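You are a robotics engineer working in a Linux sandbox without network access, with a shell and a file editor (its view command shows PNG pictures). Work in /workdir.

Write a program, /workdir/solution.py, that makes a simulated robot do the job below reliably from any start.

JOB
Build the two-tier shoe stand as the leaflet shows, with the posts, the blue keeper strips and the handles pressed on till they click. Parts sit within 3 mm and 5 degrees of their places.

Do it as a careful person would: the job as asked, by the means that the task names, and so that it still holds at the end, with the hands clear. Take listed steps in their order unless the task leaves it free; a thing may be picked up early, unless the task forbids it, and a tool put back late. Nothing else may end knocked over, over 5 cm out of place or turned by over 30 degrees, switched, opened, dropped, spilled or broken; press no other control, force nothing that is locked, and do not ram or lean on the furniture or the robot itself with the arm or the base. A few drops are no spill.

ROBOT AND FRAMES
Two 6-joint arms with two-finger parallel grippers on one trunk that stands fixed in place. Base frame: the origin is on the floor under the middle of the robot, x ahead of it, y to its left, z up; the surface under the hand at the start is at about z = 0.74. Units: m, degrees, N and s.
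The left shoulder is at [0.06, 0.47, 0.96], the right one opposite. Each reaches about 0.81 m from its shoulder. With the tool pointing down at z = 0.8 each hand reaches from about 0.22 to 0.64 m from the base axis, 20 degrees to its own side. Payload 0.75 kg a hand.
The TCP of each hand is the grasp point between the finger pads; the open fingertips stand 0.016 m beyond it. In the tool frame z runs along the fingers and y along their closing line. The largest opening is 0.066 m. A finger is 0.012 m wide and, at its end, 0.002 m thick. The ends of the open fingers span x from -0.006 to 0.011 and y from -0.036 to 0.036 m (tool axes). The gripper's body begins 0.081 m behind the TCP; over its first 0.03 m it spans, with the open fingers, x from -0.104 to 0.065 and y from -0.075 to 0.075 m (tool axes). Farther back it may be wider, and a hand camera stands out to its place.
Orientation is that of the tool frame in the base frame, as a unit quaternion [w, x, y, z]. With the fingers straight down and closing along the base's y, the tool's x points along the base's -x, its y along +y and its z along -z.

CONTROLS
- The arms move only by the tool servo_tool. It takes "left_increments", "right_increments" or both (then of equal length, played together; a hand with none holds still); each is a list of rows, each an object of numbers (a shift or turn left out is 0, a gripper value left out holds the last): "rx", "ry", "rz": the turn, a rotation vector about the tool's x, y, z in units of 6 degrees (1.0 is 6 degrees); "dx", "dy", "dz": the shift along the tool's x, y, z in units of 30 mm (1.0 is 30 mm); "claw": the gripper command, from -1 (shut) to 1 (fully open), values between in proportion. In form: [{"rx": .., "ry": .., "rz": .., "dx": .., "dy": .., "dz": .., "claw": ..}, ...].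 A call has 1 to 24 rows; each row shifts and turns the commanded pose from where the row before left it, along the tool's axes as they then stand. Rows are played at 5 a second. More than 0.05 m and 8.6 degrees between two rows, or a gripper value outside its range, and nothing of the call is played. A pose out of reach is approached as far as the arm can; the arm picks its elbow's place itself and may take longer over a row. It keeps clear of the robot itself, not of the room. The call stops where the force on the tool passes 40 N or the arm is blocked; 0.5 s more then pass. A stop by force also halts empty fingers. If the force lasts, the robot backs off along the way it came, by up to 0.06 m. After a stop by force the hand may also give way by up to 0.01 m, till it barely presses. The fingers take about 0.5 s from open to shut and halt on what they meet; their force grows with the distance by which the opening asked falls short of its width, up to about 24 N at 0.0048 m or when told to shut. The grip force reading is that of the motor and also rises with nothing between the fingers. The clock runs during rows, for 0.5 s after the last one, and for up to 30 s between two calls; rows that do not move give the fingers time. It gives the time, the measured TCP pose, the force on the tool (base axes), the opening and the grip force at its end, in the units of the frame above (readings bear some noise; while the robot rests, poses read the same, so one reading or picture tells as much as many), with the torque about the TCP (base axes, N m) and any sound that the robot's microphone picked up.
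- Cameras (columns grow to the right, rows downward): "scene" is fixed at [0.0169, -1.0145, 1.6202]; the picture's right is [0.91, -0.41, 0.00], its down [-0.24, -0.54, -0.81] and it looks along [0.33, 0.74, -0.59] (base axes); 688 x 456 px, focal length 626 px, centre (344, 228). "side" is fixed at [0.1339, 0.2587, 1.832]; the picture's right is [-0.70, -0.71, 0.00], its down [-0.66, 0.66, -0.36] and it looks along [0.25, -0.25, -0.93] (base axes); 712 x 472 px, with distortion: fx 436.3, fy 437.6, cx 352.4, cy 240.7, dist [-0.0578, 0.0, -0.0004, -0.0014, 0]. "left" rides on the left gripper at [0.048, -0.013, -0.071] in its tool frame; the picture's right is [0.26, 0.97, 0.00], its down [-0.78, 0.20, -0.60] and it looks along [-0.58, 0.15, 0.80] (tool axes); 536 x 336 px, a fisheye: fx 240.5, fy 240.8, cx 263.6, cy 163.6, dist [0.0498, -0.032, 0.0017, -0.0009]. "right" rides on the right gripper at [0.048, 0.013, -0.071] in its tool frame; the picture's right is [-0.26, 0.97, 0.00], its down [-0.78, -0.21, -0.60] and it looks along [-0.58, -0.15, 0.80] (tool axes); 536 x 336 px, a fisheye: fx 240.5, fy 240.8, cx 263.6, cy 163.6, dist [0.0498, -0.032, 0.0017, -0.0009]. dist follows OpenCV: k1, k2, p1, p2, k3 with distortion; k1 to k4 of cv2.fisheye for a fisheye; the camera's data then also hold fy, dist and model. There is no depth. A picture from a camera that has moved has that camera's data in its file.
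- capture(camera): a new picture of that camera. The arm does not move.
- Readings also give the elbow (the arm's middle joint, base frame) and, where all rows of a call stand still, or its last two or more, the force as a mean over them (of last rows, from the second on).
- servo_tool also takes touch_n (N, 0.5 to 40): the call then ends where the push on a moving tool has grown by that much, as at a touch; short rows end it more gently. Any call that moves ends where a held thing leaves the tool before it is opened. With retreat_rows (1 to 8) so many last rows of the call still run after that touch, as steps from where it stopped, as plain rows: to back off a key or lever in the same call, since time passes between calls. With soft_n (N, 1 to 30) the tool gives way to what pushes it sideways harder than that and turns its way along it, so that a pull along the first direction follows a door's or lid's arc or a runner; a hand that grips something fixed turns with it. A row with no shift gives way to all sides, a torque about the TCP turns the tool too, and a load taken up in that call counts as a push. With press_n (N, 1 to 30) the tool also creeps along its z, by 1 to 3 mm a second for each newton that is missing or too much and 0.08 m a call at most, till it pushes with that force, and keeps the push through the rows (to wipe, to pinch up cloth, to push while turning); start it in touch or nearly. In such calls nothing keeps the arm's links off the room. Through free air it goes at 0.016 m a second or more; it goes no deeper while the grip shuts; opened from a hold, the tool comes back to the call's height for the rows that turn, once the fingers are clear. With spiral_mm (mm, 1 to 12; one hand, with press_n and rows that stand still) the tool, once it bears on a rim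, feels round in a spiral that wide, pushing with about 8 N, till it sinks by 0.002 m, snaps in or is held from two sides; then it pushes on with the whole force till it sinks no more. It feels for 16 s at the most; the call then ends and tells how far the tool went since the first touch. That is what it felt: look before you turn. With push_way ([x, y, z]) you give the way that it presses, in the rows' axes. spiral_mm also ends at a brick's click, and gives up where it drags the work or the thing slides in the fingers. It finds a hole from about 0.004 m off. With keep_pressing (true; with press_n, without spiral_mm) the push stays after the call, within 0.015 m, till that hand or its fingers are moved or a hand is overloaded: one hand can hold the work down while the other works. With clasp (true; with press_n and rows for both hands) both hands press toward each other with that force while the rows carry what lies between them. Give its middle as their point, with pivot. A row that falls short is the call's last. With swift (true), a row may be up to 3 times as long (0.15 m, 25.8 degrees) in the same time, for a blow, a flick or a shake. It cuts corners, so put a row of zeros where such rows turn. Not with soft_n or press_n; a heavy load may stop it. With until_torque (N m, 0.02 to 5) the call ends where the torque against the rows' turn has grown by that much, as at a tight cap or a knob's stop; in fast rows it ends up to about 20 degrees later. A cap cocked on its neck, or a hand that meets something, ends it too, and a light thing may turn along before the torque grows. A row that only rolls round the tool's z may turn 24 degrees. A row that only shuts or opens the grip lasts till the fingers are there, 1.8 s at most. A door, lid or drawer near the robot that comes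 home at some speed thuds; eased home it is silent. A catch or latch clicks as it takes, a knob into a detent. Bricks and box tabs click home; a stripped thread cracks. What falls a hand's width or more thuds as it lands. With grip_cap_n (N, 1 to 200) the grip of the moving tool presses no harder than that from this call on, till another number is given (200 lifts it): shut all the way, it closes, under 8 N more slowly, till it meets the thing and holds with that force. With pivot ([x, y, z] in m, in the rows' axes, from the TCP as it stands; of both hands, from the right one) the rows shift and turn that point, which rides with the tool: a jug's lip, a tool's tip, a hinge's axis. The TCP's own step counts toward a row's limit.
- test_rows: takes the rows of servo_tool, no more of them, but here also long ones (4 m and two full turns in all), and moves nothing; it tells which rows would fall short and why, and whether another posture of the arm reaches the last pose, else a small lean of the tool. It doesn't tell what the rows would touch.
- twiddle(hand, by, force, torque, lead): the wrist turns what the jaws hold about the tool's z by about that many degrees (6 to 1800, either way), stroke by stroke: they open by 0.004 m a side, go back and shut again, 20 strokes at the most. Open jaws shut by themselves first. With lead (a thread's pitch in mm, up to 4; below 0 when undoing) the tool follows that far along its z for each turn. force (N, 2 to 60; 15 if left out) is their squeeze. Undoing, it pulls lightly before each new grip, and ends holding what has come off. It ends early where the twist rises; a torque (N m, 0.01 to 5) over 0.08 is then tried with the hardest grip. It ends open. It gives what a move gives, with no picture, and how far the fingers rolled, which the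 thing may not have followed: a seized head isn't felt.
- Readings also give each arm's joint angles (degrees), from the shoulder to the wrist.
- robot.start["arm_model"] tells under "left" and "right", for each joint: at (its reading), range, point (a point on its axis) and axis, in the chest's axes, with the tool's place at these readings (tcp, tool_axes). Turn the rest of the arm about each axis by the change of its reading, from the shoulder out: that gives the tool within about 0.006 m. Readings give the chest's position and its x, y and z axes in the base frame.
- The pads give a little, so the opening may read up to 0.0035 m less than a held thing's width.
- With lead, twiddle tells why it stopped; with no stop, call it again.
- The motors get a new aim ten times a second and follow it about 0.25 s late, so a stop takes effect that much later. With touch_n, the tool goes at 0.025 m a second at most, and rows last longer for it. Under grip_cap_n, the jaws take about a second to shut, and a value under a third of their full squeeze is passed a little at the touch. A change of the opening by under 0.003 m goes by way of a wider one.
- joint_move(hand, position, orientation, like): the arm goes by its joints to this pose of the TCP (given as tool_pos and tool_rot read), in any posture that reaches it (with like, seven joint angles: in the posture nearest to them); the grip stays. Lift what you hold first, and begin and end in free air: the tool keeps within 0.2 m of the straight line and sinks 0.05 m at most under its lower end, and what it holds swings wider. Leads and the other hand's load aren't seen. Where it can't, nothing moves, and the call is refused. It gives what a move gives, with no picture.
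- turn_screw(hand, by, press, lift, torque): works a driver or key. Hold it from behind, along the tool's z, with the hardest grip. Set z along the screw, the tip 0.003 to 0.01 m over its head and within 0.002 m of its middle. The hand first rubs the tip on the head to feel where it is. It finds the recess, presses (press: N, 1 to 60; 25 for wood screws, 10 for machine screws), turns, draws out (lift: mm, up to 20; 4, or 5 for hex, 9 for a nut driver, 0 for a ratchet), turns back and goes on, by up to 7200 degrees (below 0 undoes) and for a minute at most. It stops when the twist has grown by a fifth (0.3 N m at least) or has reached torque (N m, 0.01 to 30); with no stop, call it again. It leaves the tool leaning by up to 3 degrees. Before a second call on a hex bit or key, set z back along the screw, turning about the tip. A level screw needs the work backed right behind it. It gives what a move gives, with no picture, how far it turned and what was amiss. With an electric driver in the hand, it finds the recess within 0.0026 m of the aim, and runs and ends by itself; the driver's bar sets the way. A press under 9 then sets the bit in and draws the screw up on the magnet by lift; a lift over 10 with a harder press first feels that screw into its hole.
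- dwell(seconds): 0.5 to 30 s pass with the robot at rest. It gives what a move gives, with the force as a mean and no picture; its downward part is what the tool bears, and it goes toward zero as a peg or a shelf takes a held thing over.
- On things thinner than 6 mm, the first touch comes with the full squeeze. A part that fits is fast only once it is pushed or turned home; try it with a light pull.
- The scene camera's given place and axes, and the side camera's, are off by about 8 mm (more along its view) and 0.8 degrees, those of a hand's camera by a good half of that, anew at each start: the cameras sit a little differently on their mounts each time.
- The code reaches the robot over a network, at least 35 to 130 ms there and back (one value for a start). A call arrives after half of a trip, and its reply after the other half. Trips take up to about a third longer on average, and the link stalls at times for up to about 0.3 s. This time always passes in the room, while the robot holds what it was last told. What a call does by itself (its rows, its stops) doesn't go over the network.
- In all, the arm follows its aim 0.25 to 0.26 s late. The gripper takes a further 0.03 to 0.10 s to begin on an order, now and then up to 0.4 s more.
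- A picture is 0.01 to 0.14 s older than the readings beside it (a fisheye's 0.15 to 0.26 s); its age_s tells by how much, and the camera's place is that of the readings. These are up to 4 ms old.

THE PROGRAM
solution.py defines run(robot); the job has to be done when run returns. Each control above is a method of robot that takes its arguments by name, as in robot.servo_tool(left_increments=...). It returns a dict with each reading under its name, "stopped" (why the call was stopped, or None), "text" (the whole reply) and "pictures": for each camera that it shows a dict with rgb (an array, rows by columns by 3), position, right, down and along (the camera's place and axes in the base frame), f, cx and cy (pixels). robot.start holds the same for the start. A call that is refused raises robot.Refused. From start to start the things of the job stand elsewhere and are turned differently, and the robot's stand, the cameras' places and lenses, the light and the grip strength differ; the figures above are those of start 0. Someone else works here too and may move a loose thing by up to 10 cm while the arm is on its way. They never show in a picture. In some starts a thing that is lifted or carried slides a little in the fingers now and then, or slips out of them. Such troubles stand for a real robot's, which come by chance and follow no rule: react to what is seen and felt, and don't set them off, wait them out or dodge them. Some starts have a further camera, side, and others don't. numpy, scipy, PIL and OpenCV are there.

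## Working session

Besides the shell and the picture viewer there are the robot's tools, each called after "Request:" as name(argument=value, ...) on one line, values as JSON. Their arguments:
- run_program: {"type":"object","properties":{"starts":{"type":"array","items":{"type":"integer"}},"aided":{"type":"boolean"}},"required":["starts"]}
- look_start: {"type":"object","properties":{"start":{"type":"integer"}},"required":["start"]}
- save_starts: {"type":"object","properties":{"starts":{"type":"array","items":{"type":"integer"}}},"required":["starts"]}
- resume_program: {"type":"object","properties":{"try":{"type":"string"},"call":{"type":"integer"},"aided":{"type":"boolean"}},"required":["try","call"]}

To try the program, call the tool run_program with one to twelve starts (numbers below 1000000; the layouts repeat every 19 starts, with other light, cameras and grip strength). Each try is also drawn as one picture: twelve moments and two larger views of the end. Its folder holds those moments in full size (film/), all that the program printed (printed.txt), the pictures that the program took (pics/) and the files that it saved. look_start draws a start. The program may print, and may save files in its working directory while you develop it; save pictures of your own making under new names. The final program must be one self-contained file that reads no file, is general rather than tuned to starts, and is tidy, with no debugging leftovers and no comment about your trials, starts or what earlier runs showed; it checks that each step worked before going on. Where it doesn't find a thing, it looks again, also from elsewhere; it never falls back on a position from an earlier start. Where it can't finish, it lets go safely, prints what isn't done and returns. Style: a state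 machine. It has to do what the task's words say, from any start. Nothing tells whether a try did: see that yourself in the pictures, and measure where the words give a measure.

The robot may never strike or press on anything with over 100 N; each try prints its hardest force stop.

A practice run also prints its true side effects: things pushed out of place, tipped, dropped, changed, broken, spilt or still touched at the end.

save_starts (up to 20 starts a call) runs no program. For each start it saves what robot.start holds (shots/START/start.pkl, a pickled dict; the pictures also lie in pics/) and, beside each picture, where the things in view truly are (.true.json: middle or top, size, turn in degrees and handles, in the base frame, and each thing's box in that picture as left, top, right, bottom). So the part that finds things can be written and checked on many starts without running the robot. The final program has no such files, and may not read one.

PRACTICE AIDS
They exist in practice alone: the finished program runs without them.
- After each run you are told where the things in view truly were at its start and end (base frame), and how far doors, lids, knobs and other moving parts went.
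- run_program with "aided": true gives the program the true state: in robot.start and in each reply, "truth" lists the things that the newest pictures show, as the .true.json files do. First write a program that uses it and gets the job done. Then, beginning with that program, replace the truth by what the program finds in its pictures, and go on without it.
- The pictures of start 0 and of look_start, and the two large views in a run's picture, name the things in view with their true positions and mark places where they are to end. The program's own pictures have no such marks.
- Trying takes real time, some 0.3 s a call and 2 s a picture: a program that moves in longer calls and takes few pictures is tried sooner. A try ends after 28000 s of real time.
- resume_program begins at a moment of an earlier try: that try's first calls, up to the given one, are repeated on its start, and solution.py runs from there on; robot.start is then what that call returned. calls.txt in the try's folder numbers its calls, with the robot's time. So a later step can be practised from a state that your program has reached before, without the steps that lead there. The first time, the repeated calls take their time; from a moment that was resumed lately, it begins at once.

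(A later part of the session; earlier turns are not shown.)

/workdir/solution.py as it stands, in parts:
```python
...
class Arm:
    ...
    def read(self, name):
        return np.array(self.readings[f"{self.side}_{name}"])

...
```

Request:
run_program(starts=[2024,2025,2026,2027,2028,2029,2030,2031,2032,2039])

```text
start 2024: the program ran to its end; ended at 1207 s after 649 calls; force stops 0; side effects: none; picture: runs/017_start2024/film.png
truly, at the start (base frame, m): stand base frame middle [0.63, 0.104, 0.759], turned -97.0 degrees; steel rod middle [0.53, 0.546, 0.757], turned -1.0 degrees; steel rod middle [0.529, 0.515, 0.757], turned -1.0 degrees; steel rod middle [0.529, 0.484, 0.757], turned -1.0 degrees; steel rod middle [0.529, 0.453, 0.757], turned -1.0 degrees; steel rod middle [0.529, 0.422, 0.757], turned -1.0 degrees; steel rod middle [0.528, 0.391, 0.757], turned -1.0 degrees; steel rod middle [0.528, 0.36, 0.757], turned -1.0 degrees; steel rod middle [0.528, 0.329, 0.757], turned -1.0 degrees; notched side bar middle [0.639, -0.108, 0.754], turned -92.0 degrees; notched side bar middle [0.63, -0.187, 0.754], turned -90.0 degrees; corner post middle [0.431, -0.154, 0.838], turned 78.0 degrees; corner post middle [0.42, -0.208, 0.838], turned 78.0 degrees; corner post middle [0.409, -0.262, 0.838], turned 78.0 degrees; corner post middle [0.397, -0.315, 0.838], turned 78.0 degrees; arched handle middle [0.608, -0.253, 0.789], turned -80.0 degrees
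truly, at the end (base frame, m): stand base frame middle [0.63, 0.105, 0.759], turned -97.0 degrees; steel rod middle [0.576, 0.112, 0.765], turned 83.0 degrees; steel rod middle [0.683, 0.097, 0.911], turned 83.0 degrees; steel rod middle [0.612, 0.107, 0.911], turned 83.0 degrees; steel rod middle [0.576, 0.111, 0.911], turned 83.0 degrees; steel rod middle [0.647, 0.102, 0.911], turned 83.0 degrees; steel rod middle [0.612, 0.106, 0.765], turned 83.0 degrees; steel rod middle [0.648, 0.103, 0.765], turned 83.0 degrees; steel rod middle [0.684, 0.098, 0.765], turned -97.0 degrees; notched side bar middle [0.649, 0.259, 0.91], turned 83.0 degrees; notched side bar middle [0.61, -0.049, 0.91], turned -97.0 degrees; corner post middle [0.739, 0.247, 0.85], turned 131.0 degrees; corner post middle [0.56, 0.27, 0.85], turned -168.0 degrees; corner post middle [0.521, -0.037, 0.85], turned -29.0 degrees; corner post middle [0.7, -0.06, 0.85], turned -8.0 degrees; arched handle middle [0.61, -0.049, 0.972], turned -97.0 degrees
The shoe stand is built.

start 2025: the program ran to its end; ended at 1154 s after 589 calls; force stops 0; side effects: none; picture: runs/017_start2025/film.png
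truly, at the start (base frame, m): stand base frame middle [0.553, 0.008, 0.759], turned -84.0 degrees; steel rod middle [0.475, 0.442, 0.757], turned 3.0 degrees; steel rod middle [0.477, 0.411, 0.757], turned 3.0 degrees; steel rod middle [0.479, 0.38, 0.757], turned 3.0 degrees; steel rod middle [0.48, 0.349, 0.757], turned 3.0 degrees; steel rod middle [0.482, 0.318, 0.757], turned 3.0 degrees; steel rod middle [0.484, 0.287, 0.757], turned 3.0 degrees; steel rod middle [0.485, 0.256, 0.757], turned 3.0 degrees; steel rod middle [0.487, 0.225, 0.757], turned 3.0 degrees; notched side bar middle [0.549, -0.218, 0.754], turned -79.0 degrees; notched side bar middle [0.591, -0.301, 0.754], turned -94.0 degrees; corner post middle [0.365, -0.206, 0.838], turned 95.0 degrees; corner post middle [0.371, -0.261, 0.838], turned 95.0 degrees; corner post middle [0.376, -0.316, 0.838], turned 95.0 degrees; corner post middle [0.381, -0.371, 0.838], turned 95.0 degrees; arched handle middle [0.673, -0.36, 0.789], turned -87.0 degrees
truly, at the end (base frame, m): stand base frame middle [0.554, 0.006, 0.759], turned -84.0 degrees; steel rod middle [0.5, 0.0, 0.765], turned 96.0 degrees; steel rod middle [0.608, 0.011, 0.911], turned 96.0 degrees; steel rod middle [0.572, 0.007, 0.911], turned -84.0 degrees; steel rod middle [0.501, 0.001, 0.911], turned 96.0 degrees; steel rod middle [0.537, 0.005, 0.911], turned 96.0 degrees; steel rod middle [0.537, 0.005, 0.765], turned -84.0 degrees; steel rod middle [0.572, 0.008, 0.765], turned 96.0 degrees; steel rod middle [0.608, 0.011, 0.765], turned -84.0 degrees; notched side bar middle [0.537, 0.16, 0.91], turned 96.0 degrees; notched side bar middle [0.572, -0.148, 0.91], turned -84.0 degrees; corner post middle [0.626, 0.17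, 0.85], turned -159.0 degrees; corner post middle [0.482, -0.158, 0.85], turned -39.0 degrees; corner post middle [0.661, -0.138, 0.85], turned 5.0 degrees; arched handle middle [0.572, -0.148, 0.972], turned -84.0 degrees; arched handle middle [0.537, 0.16, 0.972], turned 96.0 degrees
The shoe stand is built.

start 2026: the program ran to its end; ended at 1128 s after 594 calls; force stops 0; side effects: none; picture: runs/017_start2026/film.png
truly, at the start (base frame, m): stand base frame middle [0.543, 0.027, 0.759], turned -90.0 degrees; steel rod middle [0.438, 0.495, 0.757], turned 2.0 degrees; steel rod middle [0.439, 0.464, 0.757], turned 2.0 degrees; steel rod middle [0.44, 0.433, 0.757], turned 2.0 degrees; steel rod middle [0.441, 0.402, 0.757], turned 2.0 degrees; steel rod middle [0.442, 0.371, 0.757], turned 2.0 degrees; steel rod middle [0.443, 0.34, 0.757], turned 2.0 degrees; steel rod middle [0.444, 0.309, 0.757], turned 2.0 degrees; steel rod middle [0.445, 0.278, 0.757], turned 2.0 degrees; notched side bar middle [0.519, -0.185, 0.754], turned -89.0 degrees; notched side bar middle [0.484, -0.253, 0.754], turned -89.0 degrees; corner post middle [0.313, -0.189, 0.838], turned 94.0 degrees; corner post middle [0.317, -0.244, 0.838], turned 94.0 degrees; corner post middle [0.321, -0.298, 0.838], turned 94.0 degrees; corner post middle [0.325, -0.353, 0.838], turned 94.0 degrees; arched handle middle [0.542, -0.315, 0.789], turned -97.0 degrees
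truly, at the end (base frame, m): stand base frame middle [0.545, 0.025, 0.759], turned -90.0 degrees; steel rod middle [0.527, 0.025, 0.765], turned 90.0 degrees; steel rod middle [0.49, 0.026, 0.765], turned 90.0 degrees; steel rod middle [0.598, 0.024, 0.911], turned 90.0 degrees; steel rod middle [0.562, 0.025, 0.911], turned 90.0 degrees; steel rod middle [0.491, 0.024, 0.911], turned 90.0 degrees; steel rod middle [0.527, 0.025, 0.911], turned 90.0 degrees; steel rod middle [0.562, 0.026, 0.765], turned 90.0 degrees; steel rod middle [0.599, 0.025, 0.765], turned 90.0 degrees; notched side bar middle [0.544, 0.18, 0.91], turned 90.0 degrees; notched side bar middle [0.544, -0.13, 0.91], turned -90.0 degrees; corner post middle [0.635, 0.18, 0.85], turned 152.0 degrees; corner post middle [0.455, -0.13, 0.85], turned -106.0 degrees; corner post middle [0.455, 0.18, 0.85], turned 49.0 degrees; corner post middle [0.635, -0.13, 0.85], turned -31.0 degrees; arched handle middle [0.544, -0.13, 0.972], turned -90.0 degrees
The shoe stand is built.

start 2027: the program ran to its end; ended at 1202 s after 646 calls; force stops 0; side effects: none; picture: runs/017_start2027/film.png
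truly, at the start (base frame, m): stand base frame middle [0.522, -0.067, 0.759], turned -95.0 degrees; steel rod middle [0.449, 0.375, 0.757], turned 4.0 degrees; steel rod middle [0.452, 0.344, 0.757], turned 4.0 degrees; steel rod middle [0.454, 0.313, 0.757], turned 4.0 degrees; steel rod middle [0.456, 0.282, 0.757], turned 4.0 degrees; steel rod middle [0.458, 0.251, 0.757], turned 4.0 degrees; steel rod middle [0.46, 0.221, 0.757], turned 4.0 degrees; steel rod middle [0.462, 0.19, 0.757], turned 4.0 degrees; steel rod middle [0.464, 0.159, 0.757], turned 4.0 degrees; notched side bar middle [0.515, -0.285, 0.754], turned -88.0 degrees; notched side bar middle [0.545, -0.339, 0.754], turned -87.0 degrees; corner post middle [0.33, -0.281, 0.838], turned 81.0 degrees; corner post middle [0.322, -0.336, 0.838], turned 81.0 degrees; corner post middle [0.314, -0.39, 0.838], turned 81.0 degrees; corner post middle [0.305, -0.445, 0.838], turned 81.0 degrees; arched handle middle [0.532, -0.406, 0.789], turned -96.0 degrees
truly, at the end (base frame, m): stand base frame middle [0.521, -0.066, 0.759], turned -95.0 degrees; steel rod middle [0.467, -0.06, 0.765], turned 85.0 degrees; steel rod middle [0.539, -0.067, 0.911], turned 85.0 degrees; steel rod middle [0.503, -0.065, 0.911], turned 85.0 degrees; steel rod middle [0.466, -0.062, 0.911], turned 85.0 degrees; steel rod middle [0.575, -0.07, 0.911], turned 85.0 degrees; steel rod middle [0.503, -0.064, 0.765], turned -95.0 degrees; steel rod middle [0.539, -0.067, 0.765], turned -95.0 degrees; steel rod middle [0.575, -0.07, 0.765], turned -95.0 degrees; notched side bar middle [0.535, 0.088, 0.91], turned 85.0 degrees; notched side bar middle [0.506, -0.221, 0.91], turned -95.0 degrees; corner post middle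 [0.625, 0.08, 0.85], turned -81.0 degrees; corner post middle [0.446, 0.096, 0.85], turned -131.0 degrees; corner post middle [0.417, -0.212, 0.85], turned 155.0 degrees; corner post middle [0.596, -0.229, 0.85], turned -84.0 degrees; arched handle middle [0.535, 0.088, 0.972], turned 85.0 degrees
The shoe stand is built.

start 2028: the program ran to its end; ended at 1134 s after 606 calls; force stops 0; side effects: none; picture: runs/017_start2028/film.png
truly, at the start (base frame, m): stand base frame middle [0.511, -0.021, 0.759], turned 92.0 degrees; steel rod middle [0.478, 0.415, 0.757], turned -4.0 degrees; steel rod middle [0.476, 0.384, 0.757], turned -4.0 degrees; steel rod middle [0.474, 0.353, 0.757], turned -4.0 degrees; steel rod middle [0.472, 0.322, 0.757], turned -4.0 degrees; steel rod middle [0.47, 0.291, 0.757], turned -4.0 degrees; steel rod middle [0.468, 0.26, 0.757], turned -4.0 degrees; steel rod middle [0.466, 0.229, 0.757], turned -4.0 degrees; steel rod middle [0.464, 0.198, 0.757], turned -4.0 degrees; notched side bar middle [0.534, -0.228, 0.754], turned -88.0 degrees; notched side bar middle [0.482, -0.298, 0.754], turned -83.0 degrees; corner post middle [0.334, -0.254, 0.838], turned 79.0 degrees; corner post middle [0.324, -0.308, 0.838], turned 79.0 degrees; corner post middle [0.313, -0.362, 0.838], turned 79.0 degrees; corner post middle [0.302, -0.416, 0.838], turned 79.0 degrees; arched handle middle [0.523, -0.365, 0.789], turned -98.0 degrees
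truly, at the end (base frame, m): stand base frame middle [0.512, -0.023, 0.759], turned 92.0 degrees; steel rod middle [0.457, -0.024, 0.765], turned 92.0 degrees; steel rod middle [0.566, -0.021, 0.911], turned 92.0 degrees; steel rod middle [0.53, -0.021, 0.911], turned 92.0 degrees; steel rod middle [0.458, -0.024, 0.911], turned 93.0 degrees; steel rod middle [0.494, -0.023, 0.911], turned 92.0 degrees; steel rod middle [0.494, -0.023, 0.765], turned 92.0 degrees; steel rod middle [0.53, -0.021, 0.765], turned 92.0 degrees; steel rod middle [0.566, -0.021, 0.765], turned -88.0 degrees; notched side bar middle [0.519, -0.178, 0.91], turned -88.0 degrees; notched side bar middle [0.505, 0.132, 0.91], turned 92.0 degrees; corner post middle [0.596, 0.136, 0.85], turned 141.0 degrees; corner post middle [0.428, -0.181, 0.85], turned 36.0 degrees; corner post middle [0.416, 0.128, 0.85], turned -39.0 degrees; corner post middle [0.608, -0.174, 0.85], turned -39.0 degrees; arched handle middle [0.505, 0.132, 0.972], turned 92.0 degrees
The shoe stand is built.

start 2029: the program ran to its end; ended at 1158 s after 611 calls; force stops 0; side effects: none; picture: runs/017_start2029/film.png
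truly, at the start (base frame, m): stand base frame middle [0.553, -0.036, 0.759], turned -89.0 degrees; steel rod middle [0.517, 0.396, 0.757], turned -2.0 degrees; steel rod middle [0.516, 0.365, 0.757], turned -2.0 degrees; steel rod middle [0.515, 0.334, 0.757], turned -2.0 degrees; steel rod middle [0.514, 0.303, 0.757], turned -2.0 degrees; steel rod middle [0.513, 0.272, 0.757], turned -2.0 degrees; steel rod middle [0.512, 0.241, 0.757], turned -2.0 degrees; steel rod middle [0.511, 0.21, 0.757], turned -2.0 degrees; steel rod middle [0.51, 0.179, 0.757], turned -2.0 degrees; notched side bar middle [0.548, -0.261, 0.754], turned -96.0 degrees; notched side bar middle [0.533, -0.344, 0.754], turned -85.0 degrees; corner post middle [0.361, -0.314, 0.838], turned 87.0 degrees; corner post middle [0.358, -0.369, 0.838], turned 87.0 degrees; corner post middle [0.355, -0.424, 0.838], turned 87.0 degrees; corner post middle [0.352, -0.479, 0.838], turned 87.0 degrees; arched handle middle [0.652, -0.423, 0.789], turned -89.0 degrees
truly, at the end (base frame, m): stand base frame middle [0.553, -0.036, 0.759], turned -89.0 degrees; steel rod middle [0.498, -0.036, 0.765], turned 91.0 degrees; steel rod middle [0.571, -0.036, 0.911], turned 91.0 degrees; steel rod middle [0.535, -0.037, 0.911], turned -89.0 degrees; steel rod middle [0.499, -0.036, 0.911], turned 91.0 degrees; steel rod middle [0.607, -0.035, 0.911], turned -89.0 degrees; steel rod middle [0.535, -0.035, 0.765], turned -89.0 degrees; steel rod middle [0.571, -0.035, 0.765], turned -89.0 degrees; steel rod middle [0.607, -0.036, 0.765], turned -89.0 degrees; notched side bar middle [0.551, 0.12, 0.91], turned 91.0 degrees; notched side bar middle [0.555, -0.191, 0.91], turned -89.0 degrees; corner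 post middle [0.465, -0.192, 0.85], turned 27.0 degrees; corner post middle [0.461, 0.118, 0.85], turned -53.0 degrees; corner post middle [0.645, -0.19, 0.85], turned -33.0 degrees; corner post middle [0.641, 0.12, 0.85], turned 148.0 degrees; arched handle middle [0.555, -0.191, 0.972], turned -89.0 degrees
The shoe stand is built.

start 2030: the program ran to its end; ended at 1139 s after 623 calls; force stops 0; side effects: none; picture: runs/017_start2030/film.png
truly, at the start (base frame, m): stand base frame middle [0.542, -0.024, 0.759], turned -92.0 degrees; steel rod middle [0.514, 0.45, 0.757], turned 3.0 degrees; steel rod middle [0.516, 0.419, 0.757], turned 3.0 degrees; steel rod middle [0.518, 0.388, 0.757], turned 3.0 degrees; steel rod middle [0.519, 0.357, 0.757], turned 3.0 degrees; steel rod middle [0.521, 0.326, 0.757], turned 3.0 degrees; steel rod middle [0.523, 0.295, 0.757], turned 3.0 degrees; steel rod middle [0.524, 0.264, 0.757], turned 3.0 degrees; steel rod middle [0.526, 0.233, 0.757], turned 3.0 degrees; notched side bar middle [0.557, -0.231, 0.754], turned -94.0 degrees; notched side bar middle [0.561, -0.301, 0.754], turned -91.0 degrees; corner post middle [0.379, -0.23, 0.838], turned 90.0 degrees; corner post middle [0.379, -0.285, 0.838], turned 90.0 degrees; corner post middle [0.38, -0.34, 0.838], turned 90.0 degrees; corner post middle [0.38, -0.395, 0.838], turned 90.0 degrees; arched handle middle [0.537, -0.368, 0.789], turned -85.0 degrees
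truly, at the end (base frame, m): stand base frame middle [0.543, -0.025, 0.759], turned -92.0 degrees; steel rod middle [0.525, -0.024, 0.765], turned 88.0 degrees; steel rod middle [0.489, -0.024, 0.765], turned 88.0 degrees; steel rod middle [0.597, -0.027, 0.911], turned -92.0 degrees; steel rod middle [0.561, -0.026, 0.911], turned 88.0 degrees; steel rod middle [0.489, -0.025, 0.911], turned -92.0 degrees; steel rod middle [0.525, -0.025, 0.911], turned -92.0 degrees; steel rod middle [0.561, -0.025, 0.765], turned -92.0 degrees; steel rod middle [0.597, -0.027, 0.765], turned -92.0 degrees; notched side bar middle [0.538, -0.18, 0.91], turned -92.0 degrees; notched side bar middle [0.548, 0.13, 0.91], turned 88.0 degrees; corner post middle [0.637, 0.127, 0.85], turned 148.0 degrees; corner post middle [0.629, -0.183, 0.85], turned -51.0 degrees; corner post middle [0.449, -0.177, 0.85], turned 29.0 degrees; corner post middle [0.457, 0.132, 0.85], turned 9.0 degrees; arched handle middle [0.548, 0.13, 0.972], turned 88.0 degrees
The shoe stand is built.

start 2031: the program ran to its end; ended at 1371 s after 722 calls; force stops 0; side effects: none; picture: runs/017_start2031/film.png
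truly, at the start (base frame, m): stand base frame middle [0.525, 0.045, 0.759], turned -81.0 degrees; steel rod middle [0.438, 0.489, 0.757], turned 2.0 degrees; steel rod middle [0.439, 0.458, 0.757], turned 2.0 degrees; steel rod middle [0.44, 0.428, 0.757], turned 2.0 degrees; steel rod middle [0.441, 0.397, 0.757], turned 2.0 degrees; steel rod middle [0.442, 0.366, 0.757], turned 2.0 degrees; steel rod middle [0.443, 0.335, 0.757], turned 2.0 degrees; steel rod middle [0.444, 0.304, 0.757], turned 2.0 degrees; steel rod middle [0.445, 0.273, 0.757], turned 2.0 degrees; notched side bar middle [0.472, -0.176, 0.754], turned -91.0 degrees; notched side bar middle [0.576, -0.228, 0.754], turned -88.0 degrees; corner post middle [0.298, -0.21, 0.838], turned 99.0 degrees; corner post middle [0.306, -0.264, 0.838], turned 99.0 degrees; corner post middle [0.315, -0.318, 0.838], turned 99.0 degrees; corner post middle [0.323, -0.373, 0.838], turned 99.0 degrees; arched handle middle [0.522, -0.3, 0.789], turned -96.0 degrees
truly, at the end (base frame, m): stand base frame middle [0.525, 0.045, 0.759], turned -81.0 degrees; steel rod middle [0.506, 0.043, 0.765], turned 99.0 degrees; steel rod middle [0.578, 0.053, 0.911], turned 99.0 degrees; steel rod middle [0.542, 0.049, 0.911], turned 99.0 degrees; steel rod middle [0.507, 0.042, 0.911], turned 99.0 degrees; steel rod middle [0.471, 0.037, 0.911], turned -81.0 degrees; steel rod middle [0.472, 0.037, 0.765], turned 99.0 degrees; steel rod middle [0.543, 0.047, 0.765], turned 99.0 degrees; steel rod middle [0.578, 0.053, 0.765], turned 99.0 degrees; notched side bar middle [0.501, 0.198, 0.91], turned 99.0 degrees; notched side bar middle [0.548, -0.108, 0.91], turned -81.0 degrees; corner post middle [0.59, 0.212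, 0.85], turned -172.0 degrees; corner post middle [0.46, -0.122, 0.85], turned -148.0 degrees; corner post middle [0.412, 0.184, 0.85], turned 3.0 degrees; corner post middle [0.638, -0.094, 0.85], turned -72.0 degrees; arched handle middle [0.548, -0.108, 0.972], turned -81.0 degrees
Setback: the left hand did not get hold of the side bar
Setback: the left hand did not get hold of the side bar
Setback: the rod is not where it was expected
The shoe stand is built.

start 2032: the program ran to its end; ended at 1188 s after 605 calls; force stops 0; side effects: none; picture: runs/017_start2032/film.png
truly, at the start (base frame, m): stand base frame middle [0.534, 0.047, 0.759], turned -88.0 degrees; steel rod middle [0.469, 0.468, 0.757], turned 0.0 degrees; steel rod middle [0.469, 0.437, 0.757], turned 0.0 degrees; steel rod middle [0.47, 0.406, 0.757], turned 0.0 degrees; steel rod middle [0.47, 0.375, 0.757], turned 0.0 degrees; steel rod middle [0.47, 0.344, 0.757], turned 0.0 degrees; steel rod middle [0.47, 0.313, 0.757], turned 0.0 degrees; steel rod middle [0.47, 0.282, 0.757], turned 0.0 degrees; steel rod middle [0.47, 0.251, 0.757], turned 0.0 degrees; notched side bar middle [0.633, -0.17, 0.754], turned -93.0 degrees; notched side bar middle [0.552, -0.238, 0.754], turned -98.0 degrees; corner post middle [0.307, -0.212, 0.838], turned 98.0 degrees; corner post middle [0.315, -0.267, 0.838], turned 98.0 degrees; corner post middle [0.323, -0.321, 0.838], turned 98.0 degrees; corner post middle [0.331, -0.375, 0.838], turned 98.0 degrees; arched handle middle [0.507, -0.306, 0.789], turned -88.0 degrees
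truly, at the end (base frame, m): stand base frame middle [0.535, 0.047, 0.759], turned -88.0 degrees; steel rod middle [0.589, 0.048, 0.911], turned 92.0 degrees; steel rod middle [0.553, 0.048, 0.911], turned 92.0 degrees; steel rod middle [0.516, 0.046, 0.911], turned 92.0 degrees; steel rod middle [0.481, 0.046, 0.911], turned 92.0 degrees; steel rod middle [0.481, 0.045, 0.765], turned 92.0 degrees; steel rod middle [0.517, 0.047, 0.765], turned 92.0 degrees; steel rod middle [0.553, 0.048, 0.765], turned 92.0 degrees; steel rod middle [0.589, 0.048, 0.765], turned 92.0 degrees; notched side bar middle [0.539, -0.108, 0.91], turned -88.0 degrees; notched side bar middle [0.529, 0.202, 0.91], turned 92.0 degrees; corner post middle [0.619, 0.205, 0.85], turned 80.0 degrees; corner post middle [0.45, -0.111, 0.85], turned -105.0 degrees; corner post middle [0.44, 0.199, 0.85], turned 7.0 degrees; corner post middle [0.63, -0.105, 0.85], turned -79.0 degrees; arched handle middle [0.529, 0.202, 0.972], turned 92.0 degrees
Setback: the keeper strip has shifted in the hand
The shoe stand is built.

start 2039: the program ran to its end; ended at 1181 s after 627 calls; force stops 0; side effects: none; picture: runs/017_start2039/film.png
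truly, at the start (base frame, m): stand base frame middle [0.571, 0.15, 0.759], turned -81.0 degrees; steel rod middle [0.494, 0.588, 0.757], turned -2.0 degrees; steel rod middle [0.493, 0.557, 0.757], turned -2.0 degrees; steel rod middle [0.492, 0.526, 0.757], turned -2.0 degrees; steel rod middle [0.491, 0.495, 0.757], turned -2.0 degrees; steel rod middle [0.49, 0.464, 0.757], turned -2.0 degrees; steel rod middle [0.489, 0.433, 0.757], turned -2.0 degrees; steel rod middle [0.489, 0.402, 0.757], turned -2.0 degrees; steel rod middle [0.488, 0.371, 0.757], turned -2.0 degrees; notched side bar middle [0.571, -0.078, 0.754], turned -90.0 degrees; notched side bar middle [0.641, -0.149, 0.754], turned -94.0 degrees; corner post middle [0.386, -0.075, 0.838], turned 89.0 degrees; corner post middle [0.384, -0.13, 0.838], turned 89.0 degrees; corner post middle [0.383, -0.185, 0.838], turned 89.0 degrees; corner post middle [0.382, -0.24, 0.838], turned 89.0 degrees; arched handle middle [0.598, -0.221, 0.789], turned -91.0 degrees
truly, at the end (base frame, m): stand base frame middle [0.571, 0.15, 0.759], turned -81.0 degrees; steel rod middle [0.517, 0.142, 0.765], turned 99.0 degrees; steel rod middle [0.624, 0.158, 0.911], turned 99.0 degrees; steel rod middle [0.589, 0.153, 0.911], turned -81.0 degrees; steel rod middle [0.553, 0.148, 0.911], turned 99.0 degrees; steel rod middle [0.517, 0.141, 0.911], turned 99.0 degrees; steel rod middle [0.552, 0.148, 0.765], turned 99.0 degrees; steel rod middle [0.588, 0.154, 0.765], turned 99.0 degrees; steel rod middle [0.624, 0.158, 0.765], turned 99.0 degrees; notched side bar middle [0.546, 0.303, 0.91], turned 99.0 degrees; notched side bar middle [0.595, -0.003, 0.91], turned -81.0 degrees; corner post middle [0.635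, 0.318, 0.85], turned 138.0 degrees; corner post middle [0.684, 0.011, 0.85], turned 138.0 degrees; corner post middle [0.458, 0.289, 0.85], turned -5.0 degrees; corner post middle [0.506, -0.017, 0.85], turned -122.0 degrees; arched handle middle [0.595, -0.003, 0.972], turned -81.0 degrees
The shoe stand is built.
```

View /workdir/v/ends_017.png

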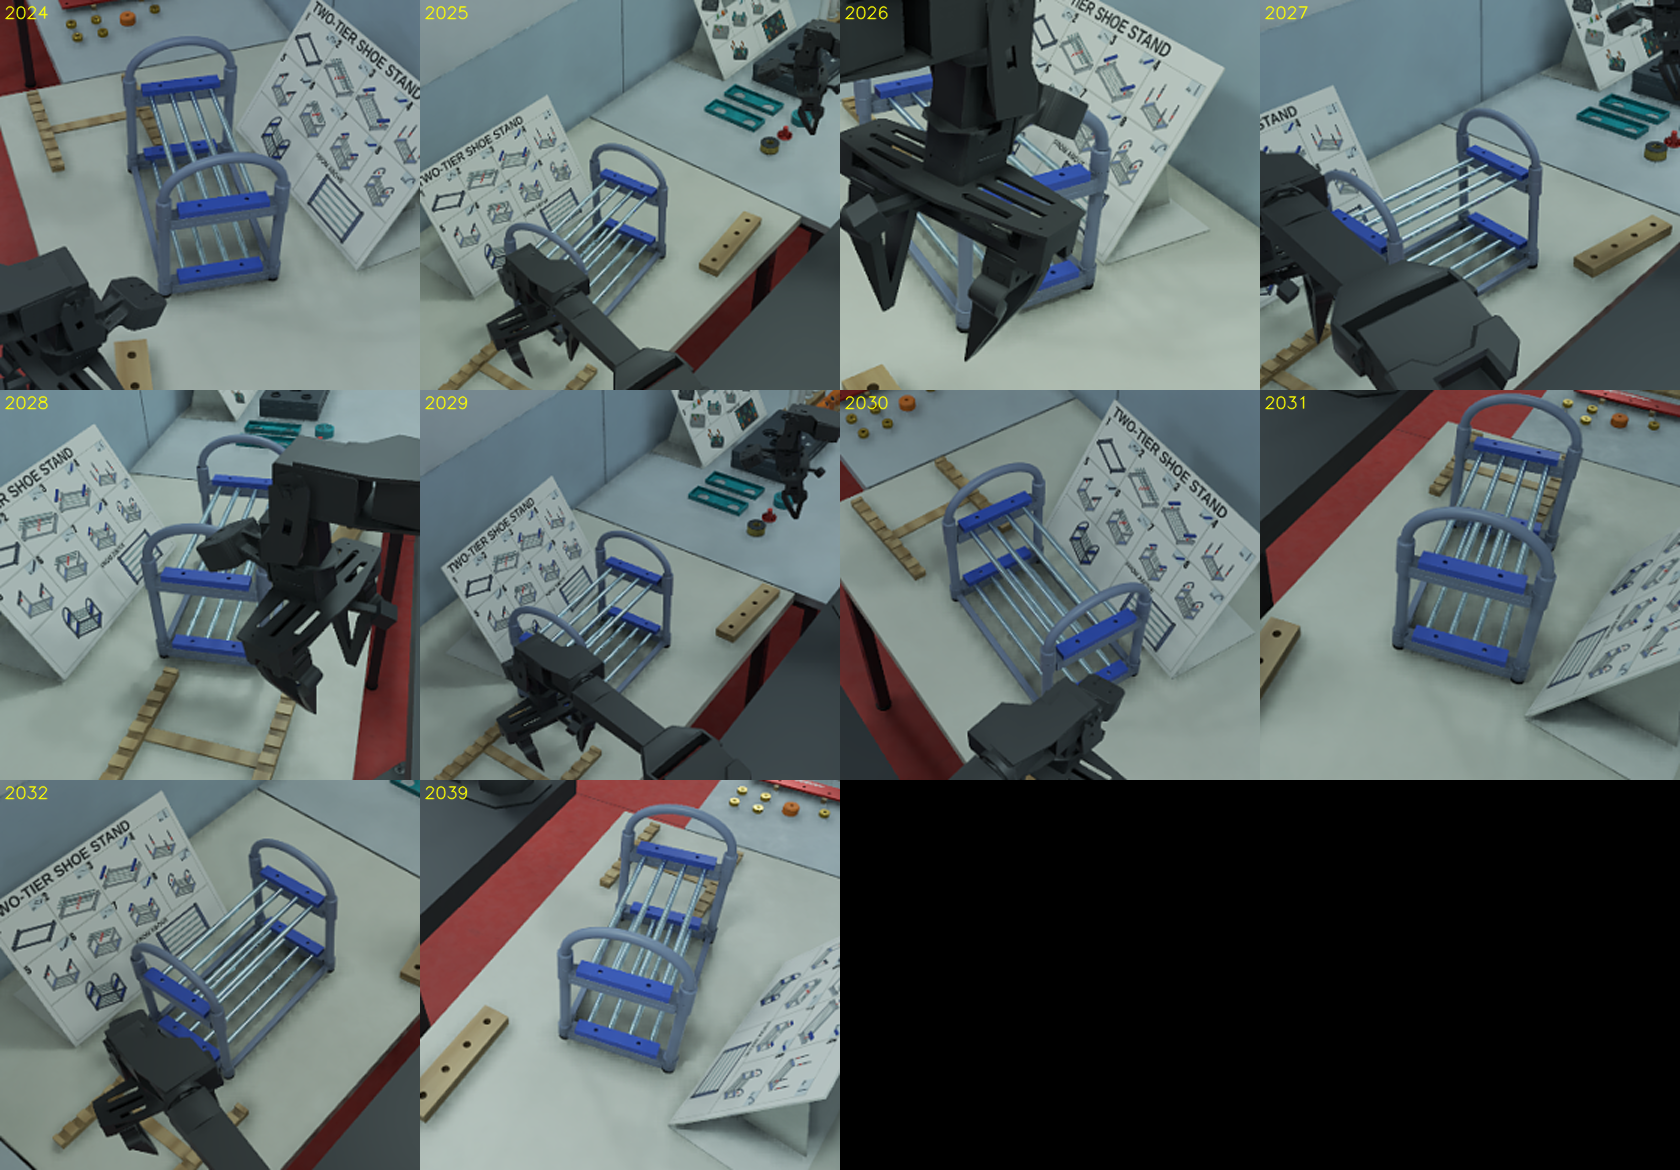

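View /workdir/v/episodes.png

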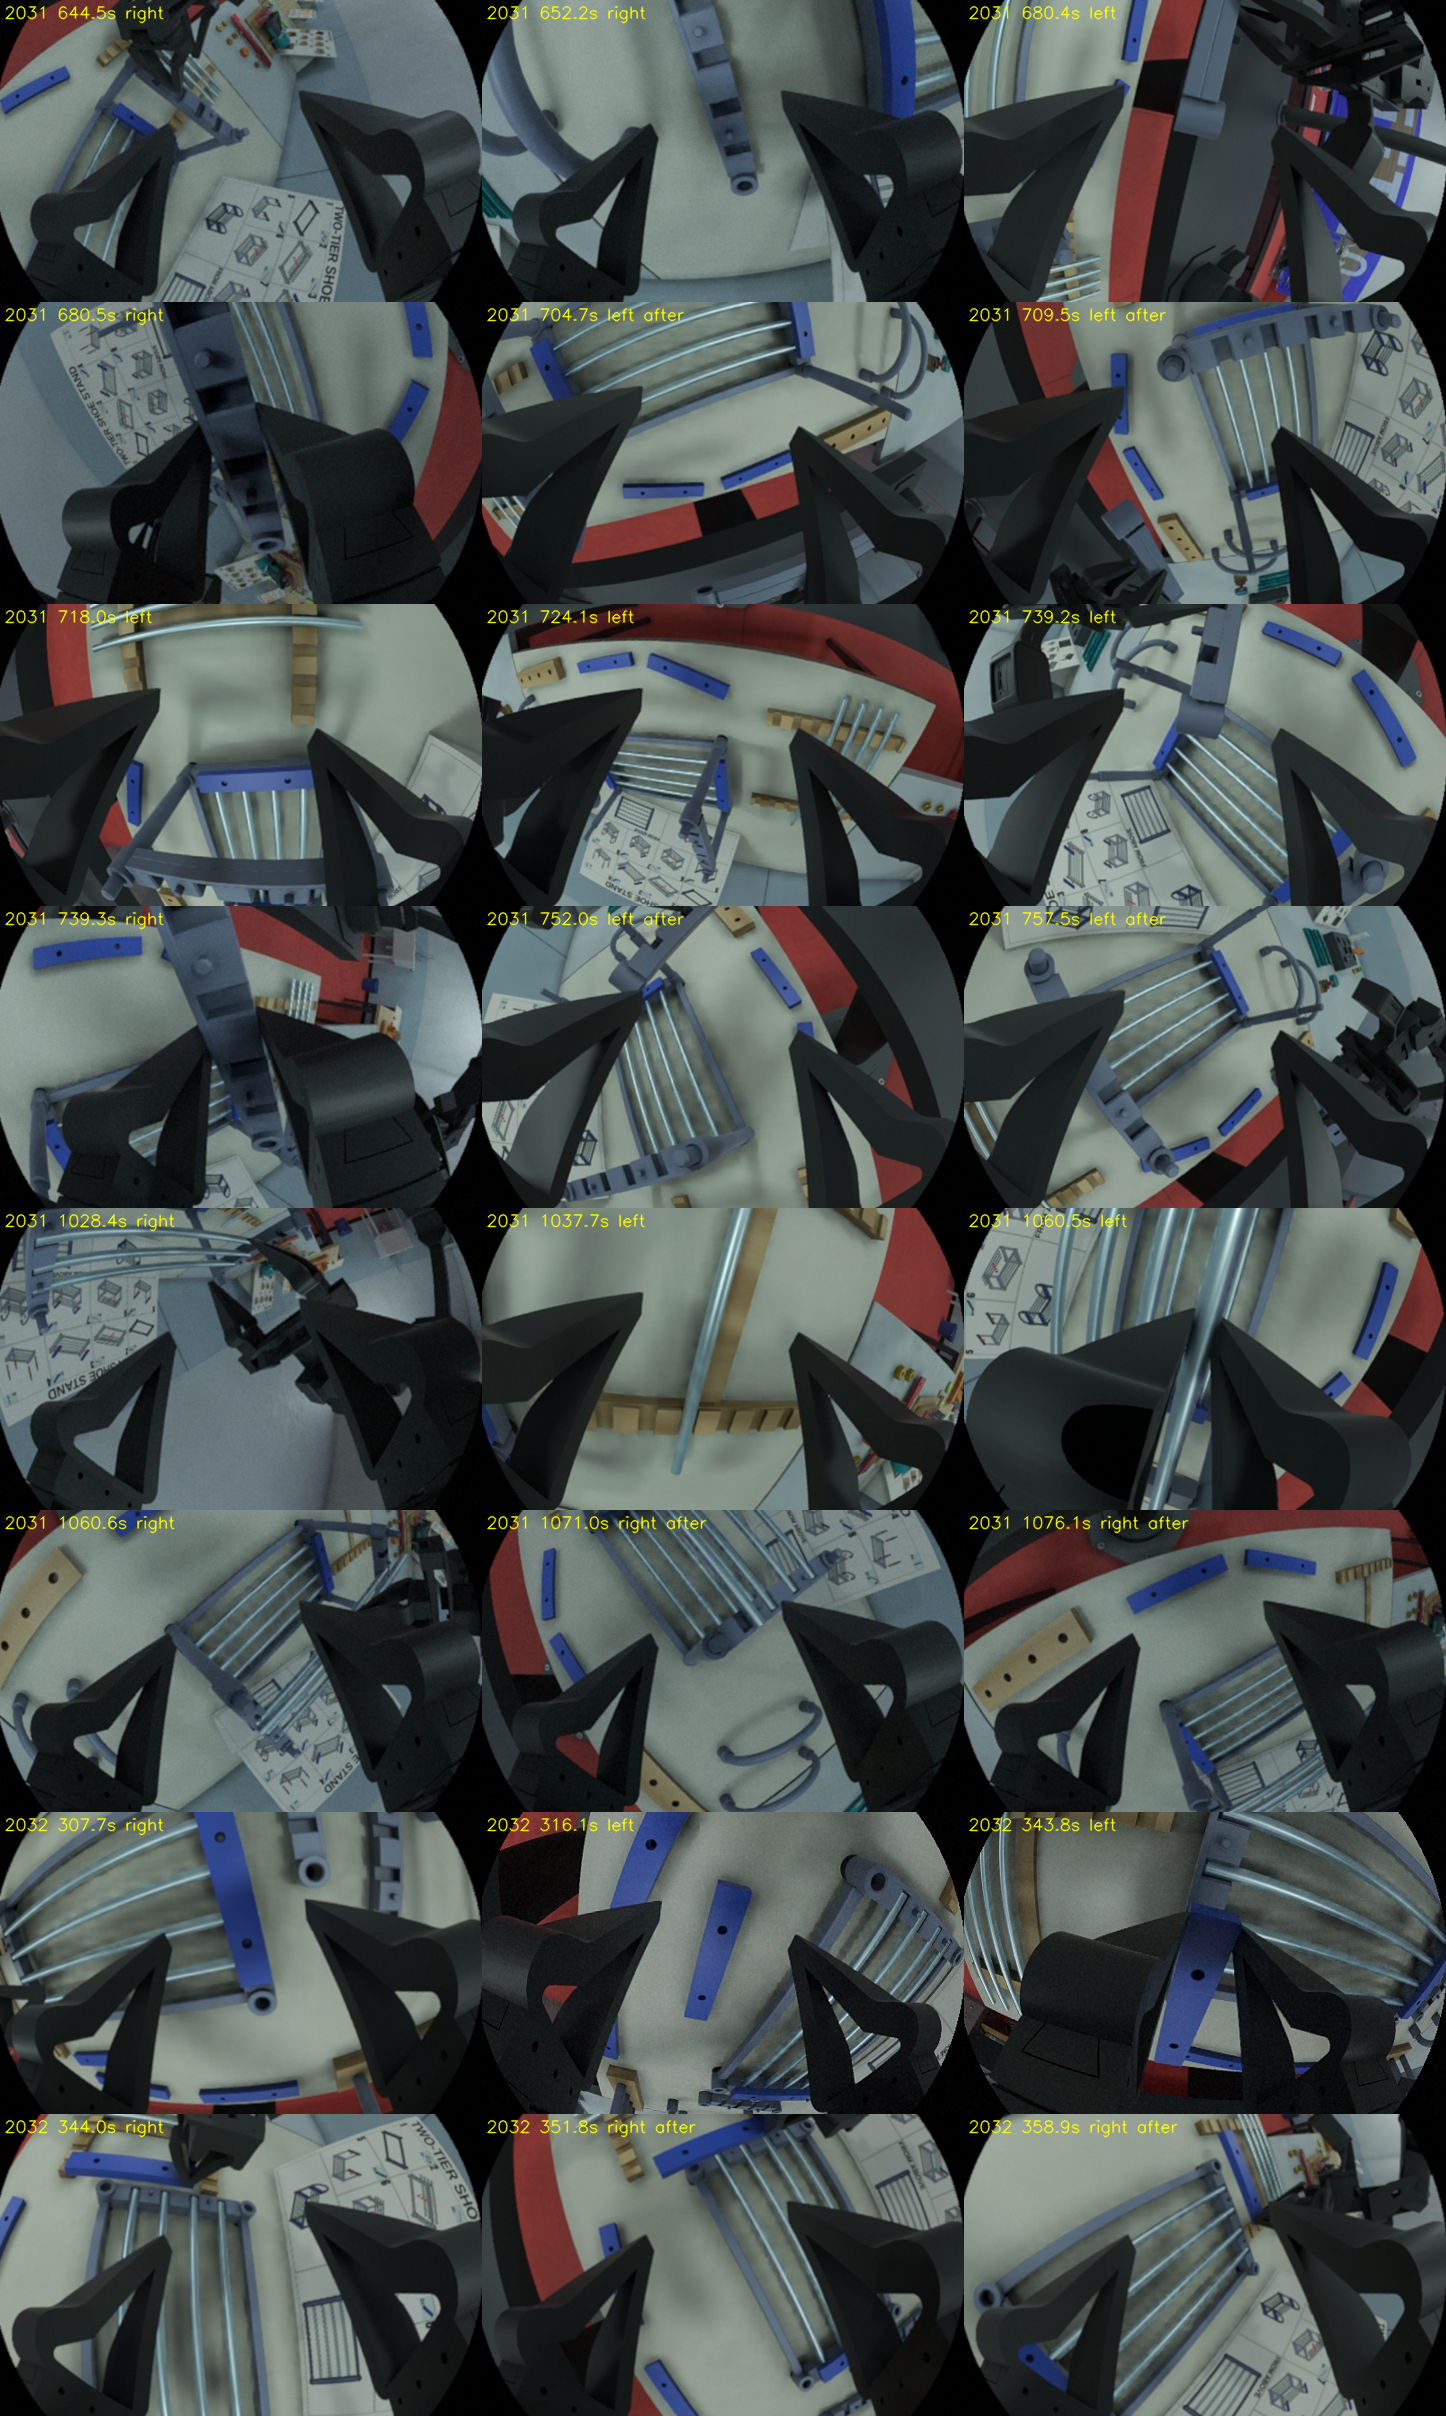

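```bash
cd /workdir && md5sum solution.py && wc -l solution.py && python3 -c "import ast;ast.parse(open('solution.py').read());print('parses')" && grep -nE "open\(|imwrite|pickle|\.save\(|np\.load|truth|DEBUG|debug|start [0-9]|trial" solution.py | head; ls; cat dev/span.py
```

```text
62ee6db9e1a082d8e8939bc7aafe2e86  solution.py
2166 solution.py
parses
878:    trials = {far: Part(part.shape, shifted(part.T, way * far * MM)) for far in range(-75, 76, 15)}
879:    verdicts = {far: refit(trial, views, others, *STRAY_DOUBT) for far, trial in trials.items()}
880:    best = max(trials, key=lambda far: verdicts[far].merit)
882:    return trials[best].T if convincing and abs(way @ difference(trials[best].T, part.T)[:3]) > 12 * MM else None
967:            trials = poses[:, None] @ middle @ np.vstack([[pose()], changes]) @ inverse(middle)
968:            poses = trials[np.arange(len(poses)), scores(trials).argmax(1)]
1614:def in_the_open(eye, points, spheres):
1633:        weight = edges.size * edges.sureness ** 2 * in_the_open(arm.lens.T[:3, 3], apply(seen.T, edges.point), hand)
1654:    likely = [k for k in likely if in_the_open(cameras[k, :3, 3], pegs[1], hand).any()][:100]
2123:            trial, others = Part(part.shape, part.T), [other for other in self.parts if other is not part]
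__pycache__
dev
pics
runs
shots
solution.py
src
src_010
src_011
src_012
src_013
src_014
src_015
start0
v
"""Pictures of a try between two times: python3 dev/span.py 014 2017 t0 t1 [t0 t1 ...]"""
import sys,glob,cv2
sys.path.insert(0,'/workdir/dev');from mont import mont
d=f'/workdir/runs/{sys.argv[1]}_start{sys.argv[2]}';T=[float(l.split()[1]) for l in open(d+'/calls.txt') if l[0].isdigit() and 'capture' in l]
pics=sorted((p for p in glob.glob(d+'/pics/*.png') if '/000_' not in p),key=lambda p:int(p.split('/')[-1].split('_')[0]))
R=list(map(float,sys.argv[3:]));sel=[(t,p) for t,p in zip(T,pics) if any(a<=t<=b for a,b in zip(R[::2],R[1::2]))]
mont([cv2.imread(p)[...,::-1] for t,p in sel],3,[f"{t}s {p.split('/')[-1]}" for t,p in sel],'/workdir/v/span.png',0.9)
```

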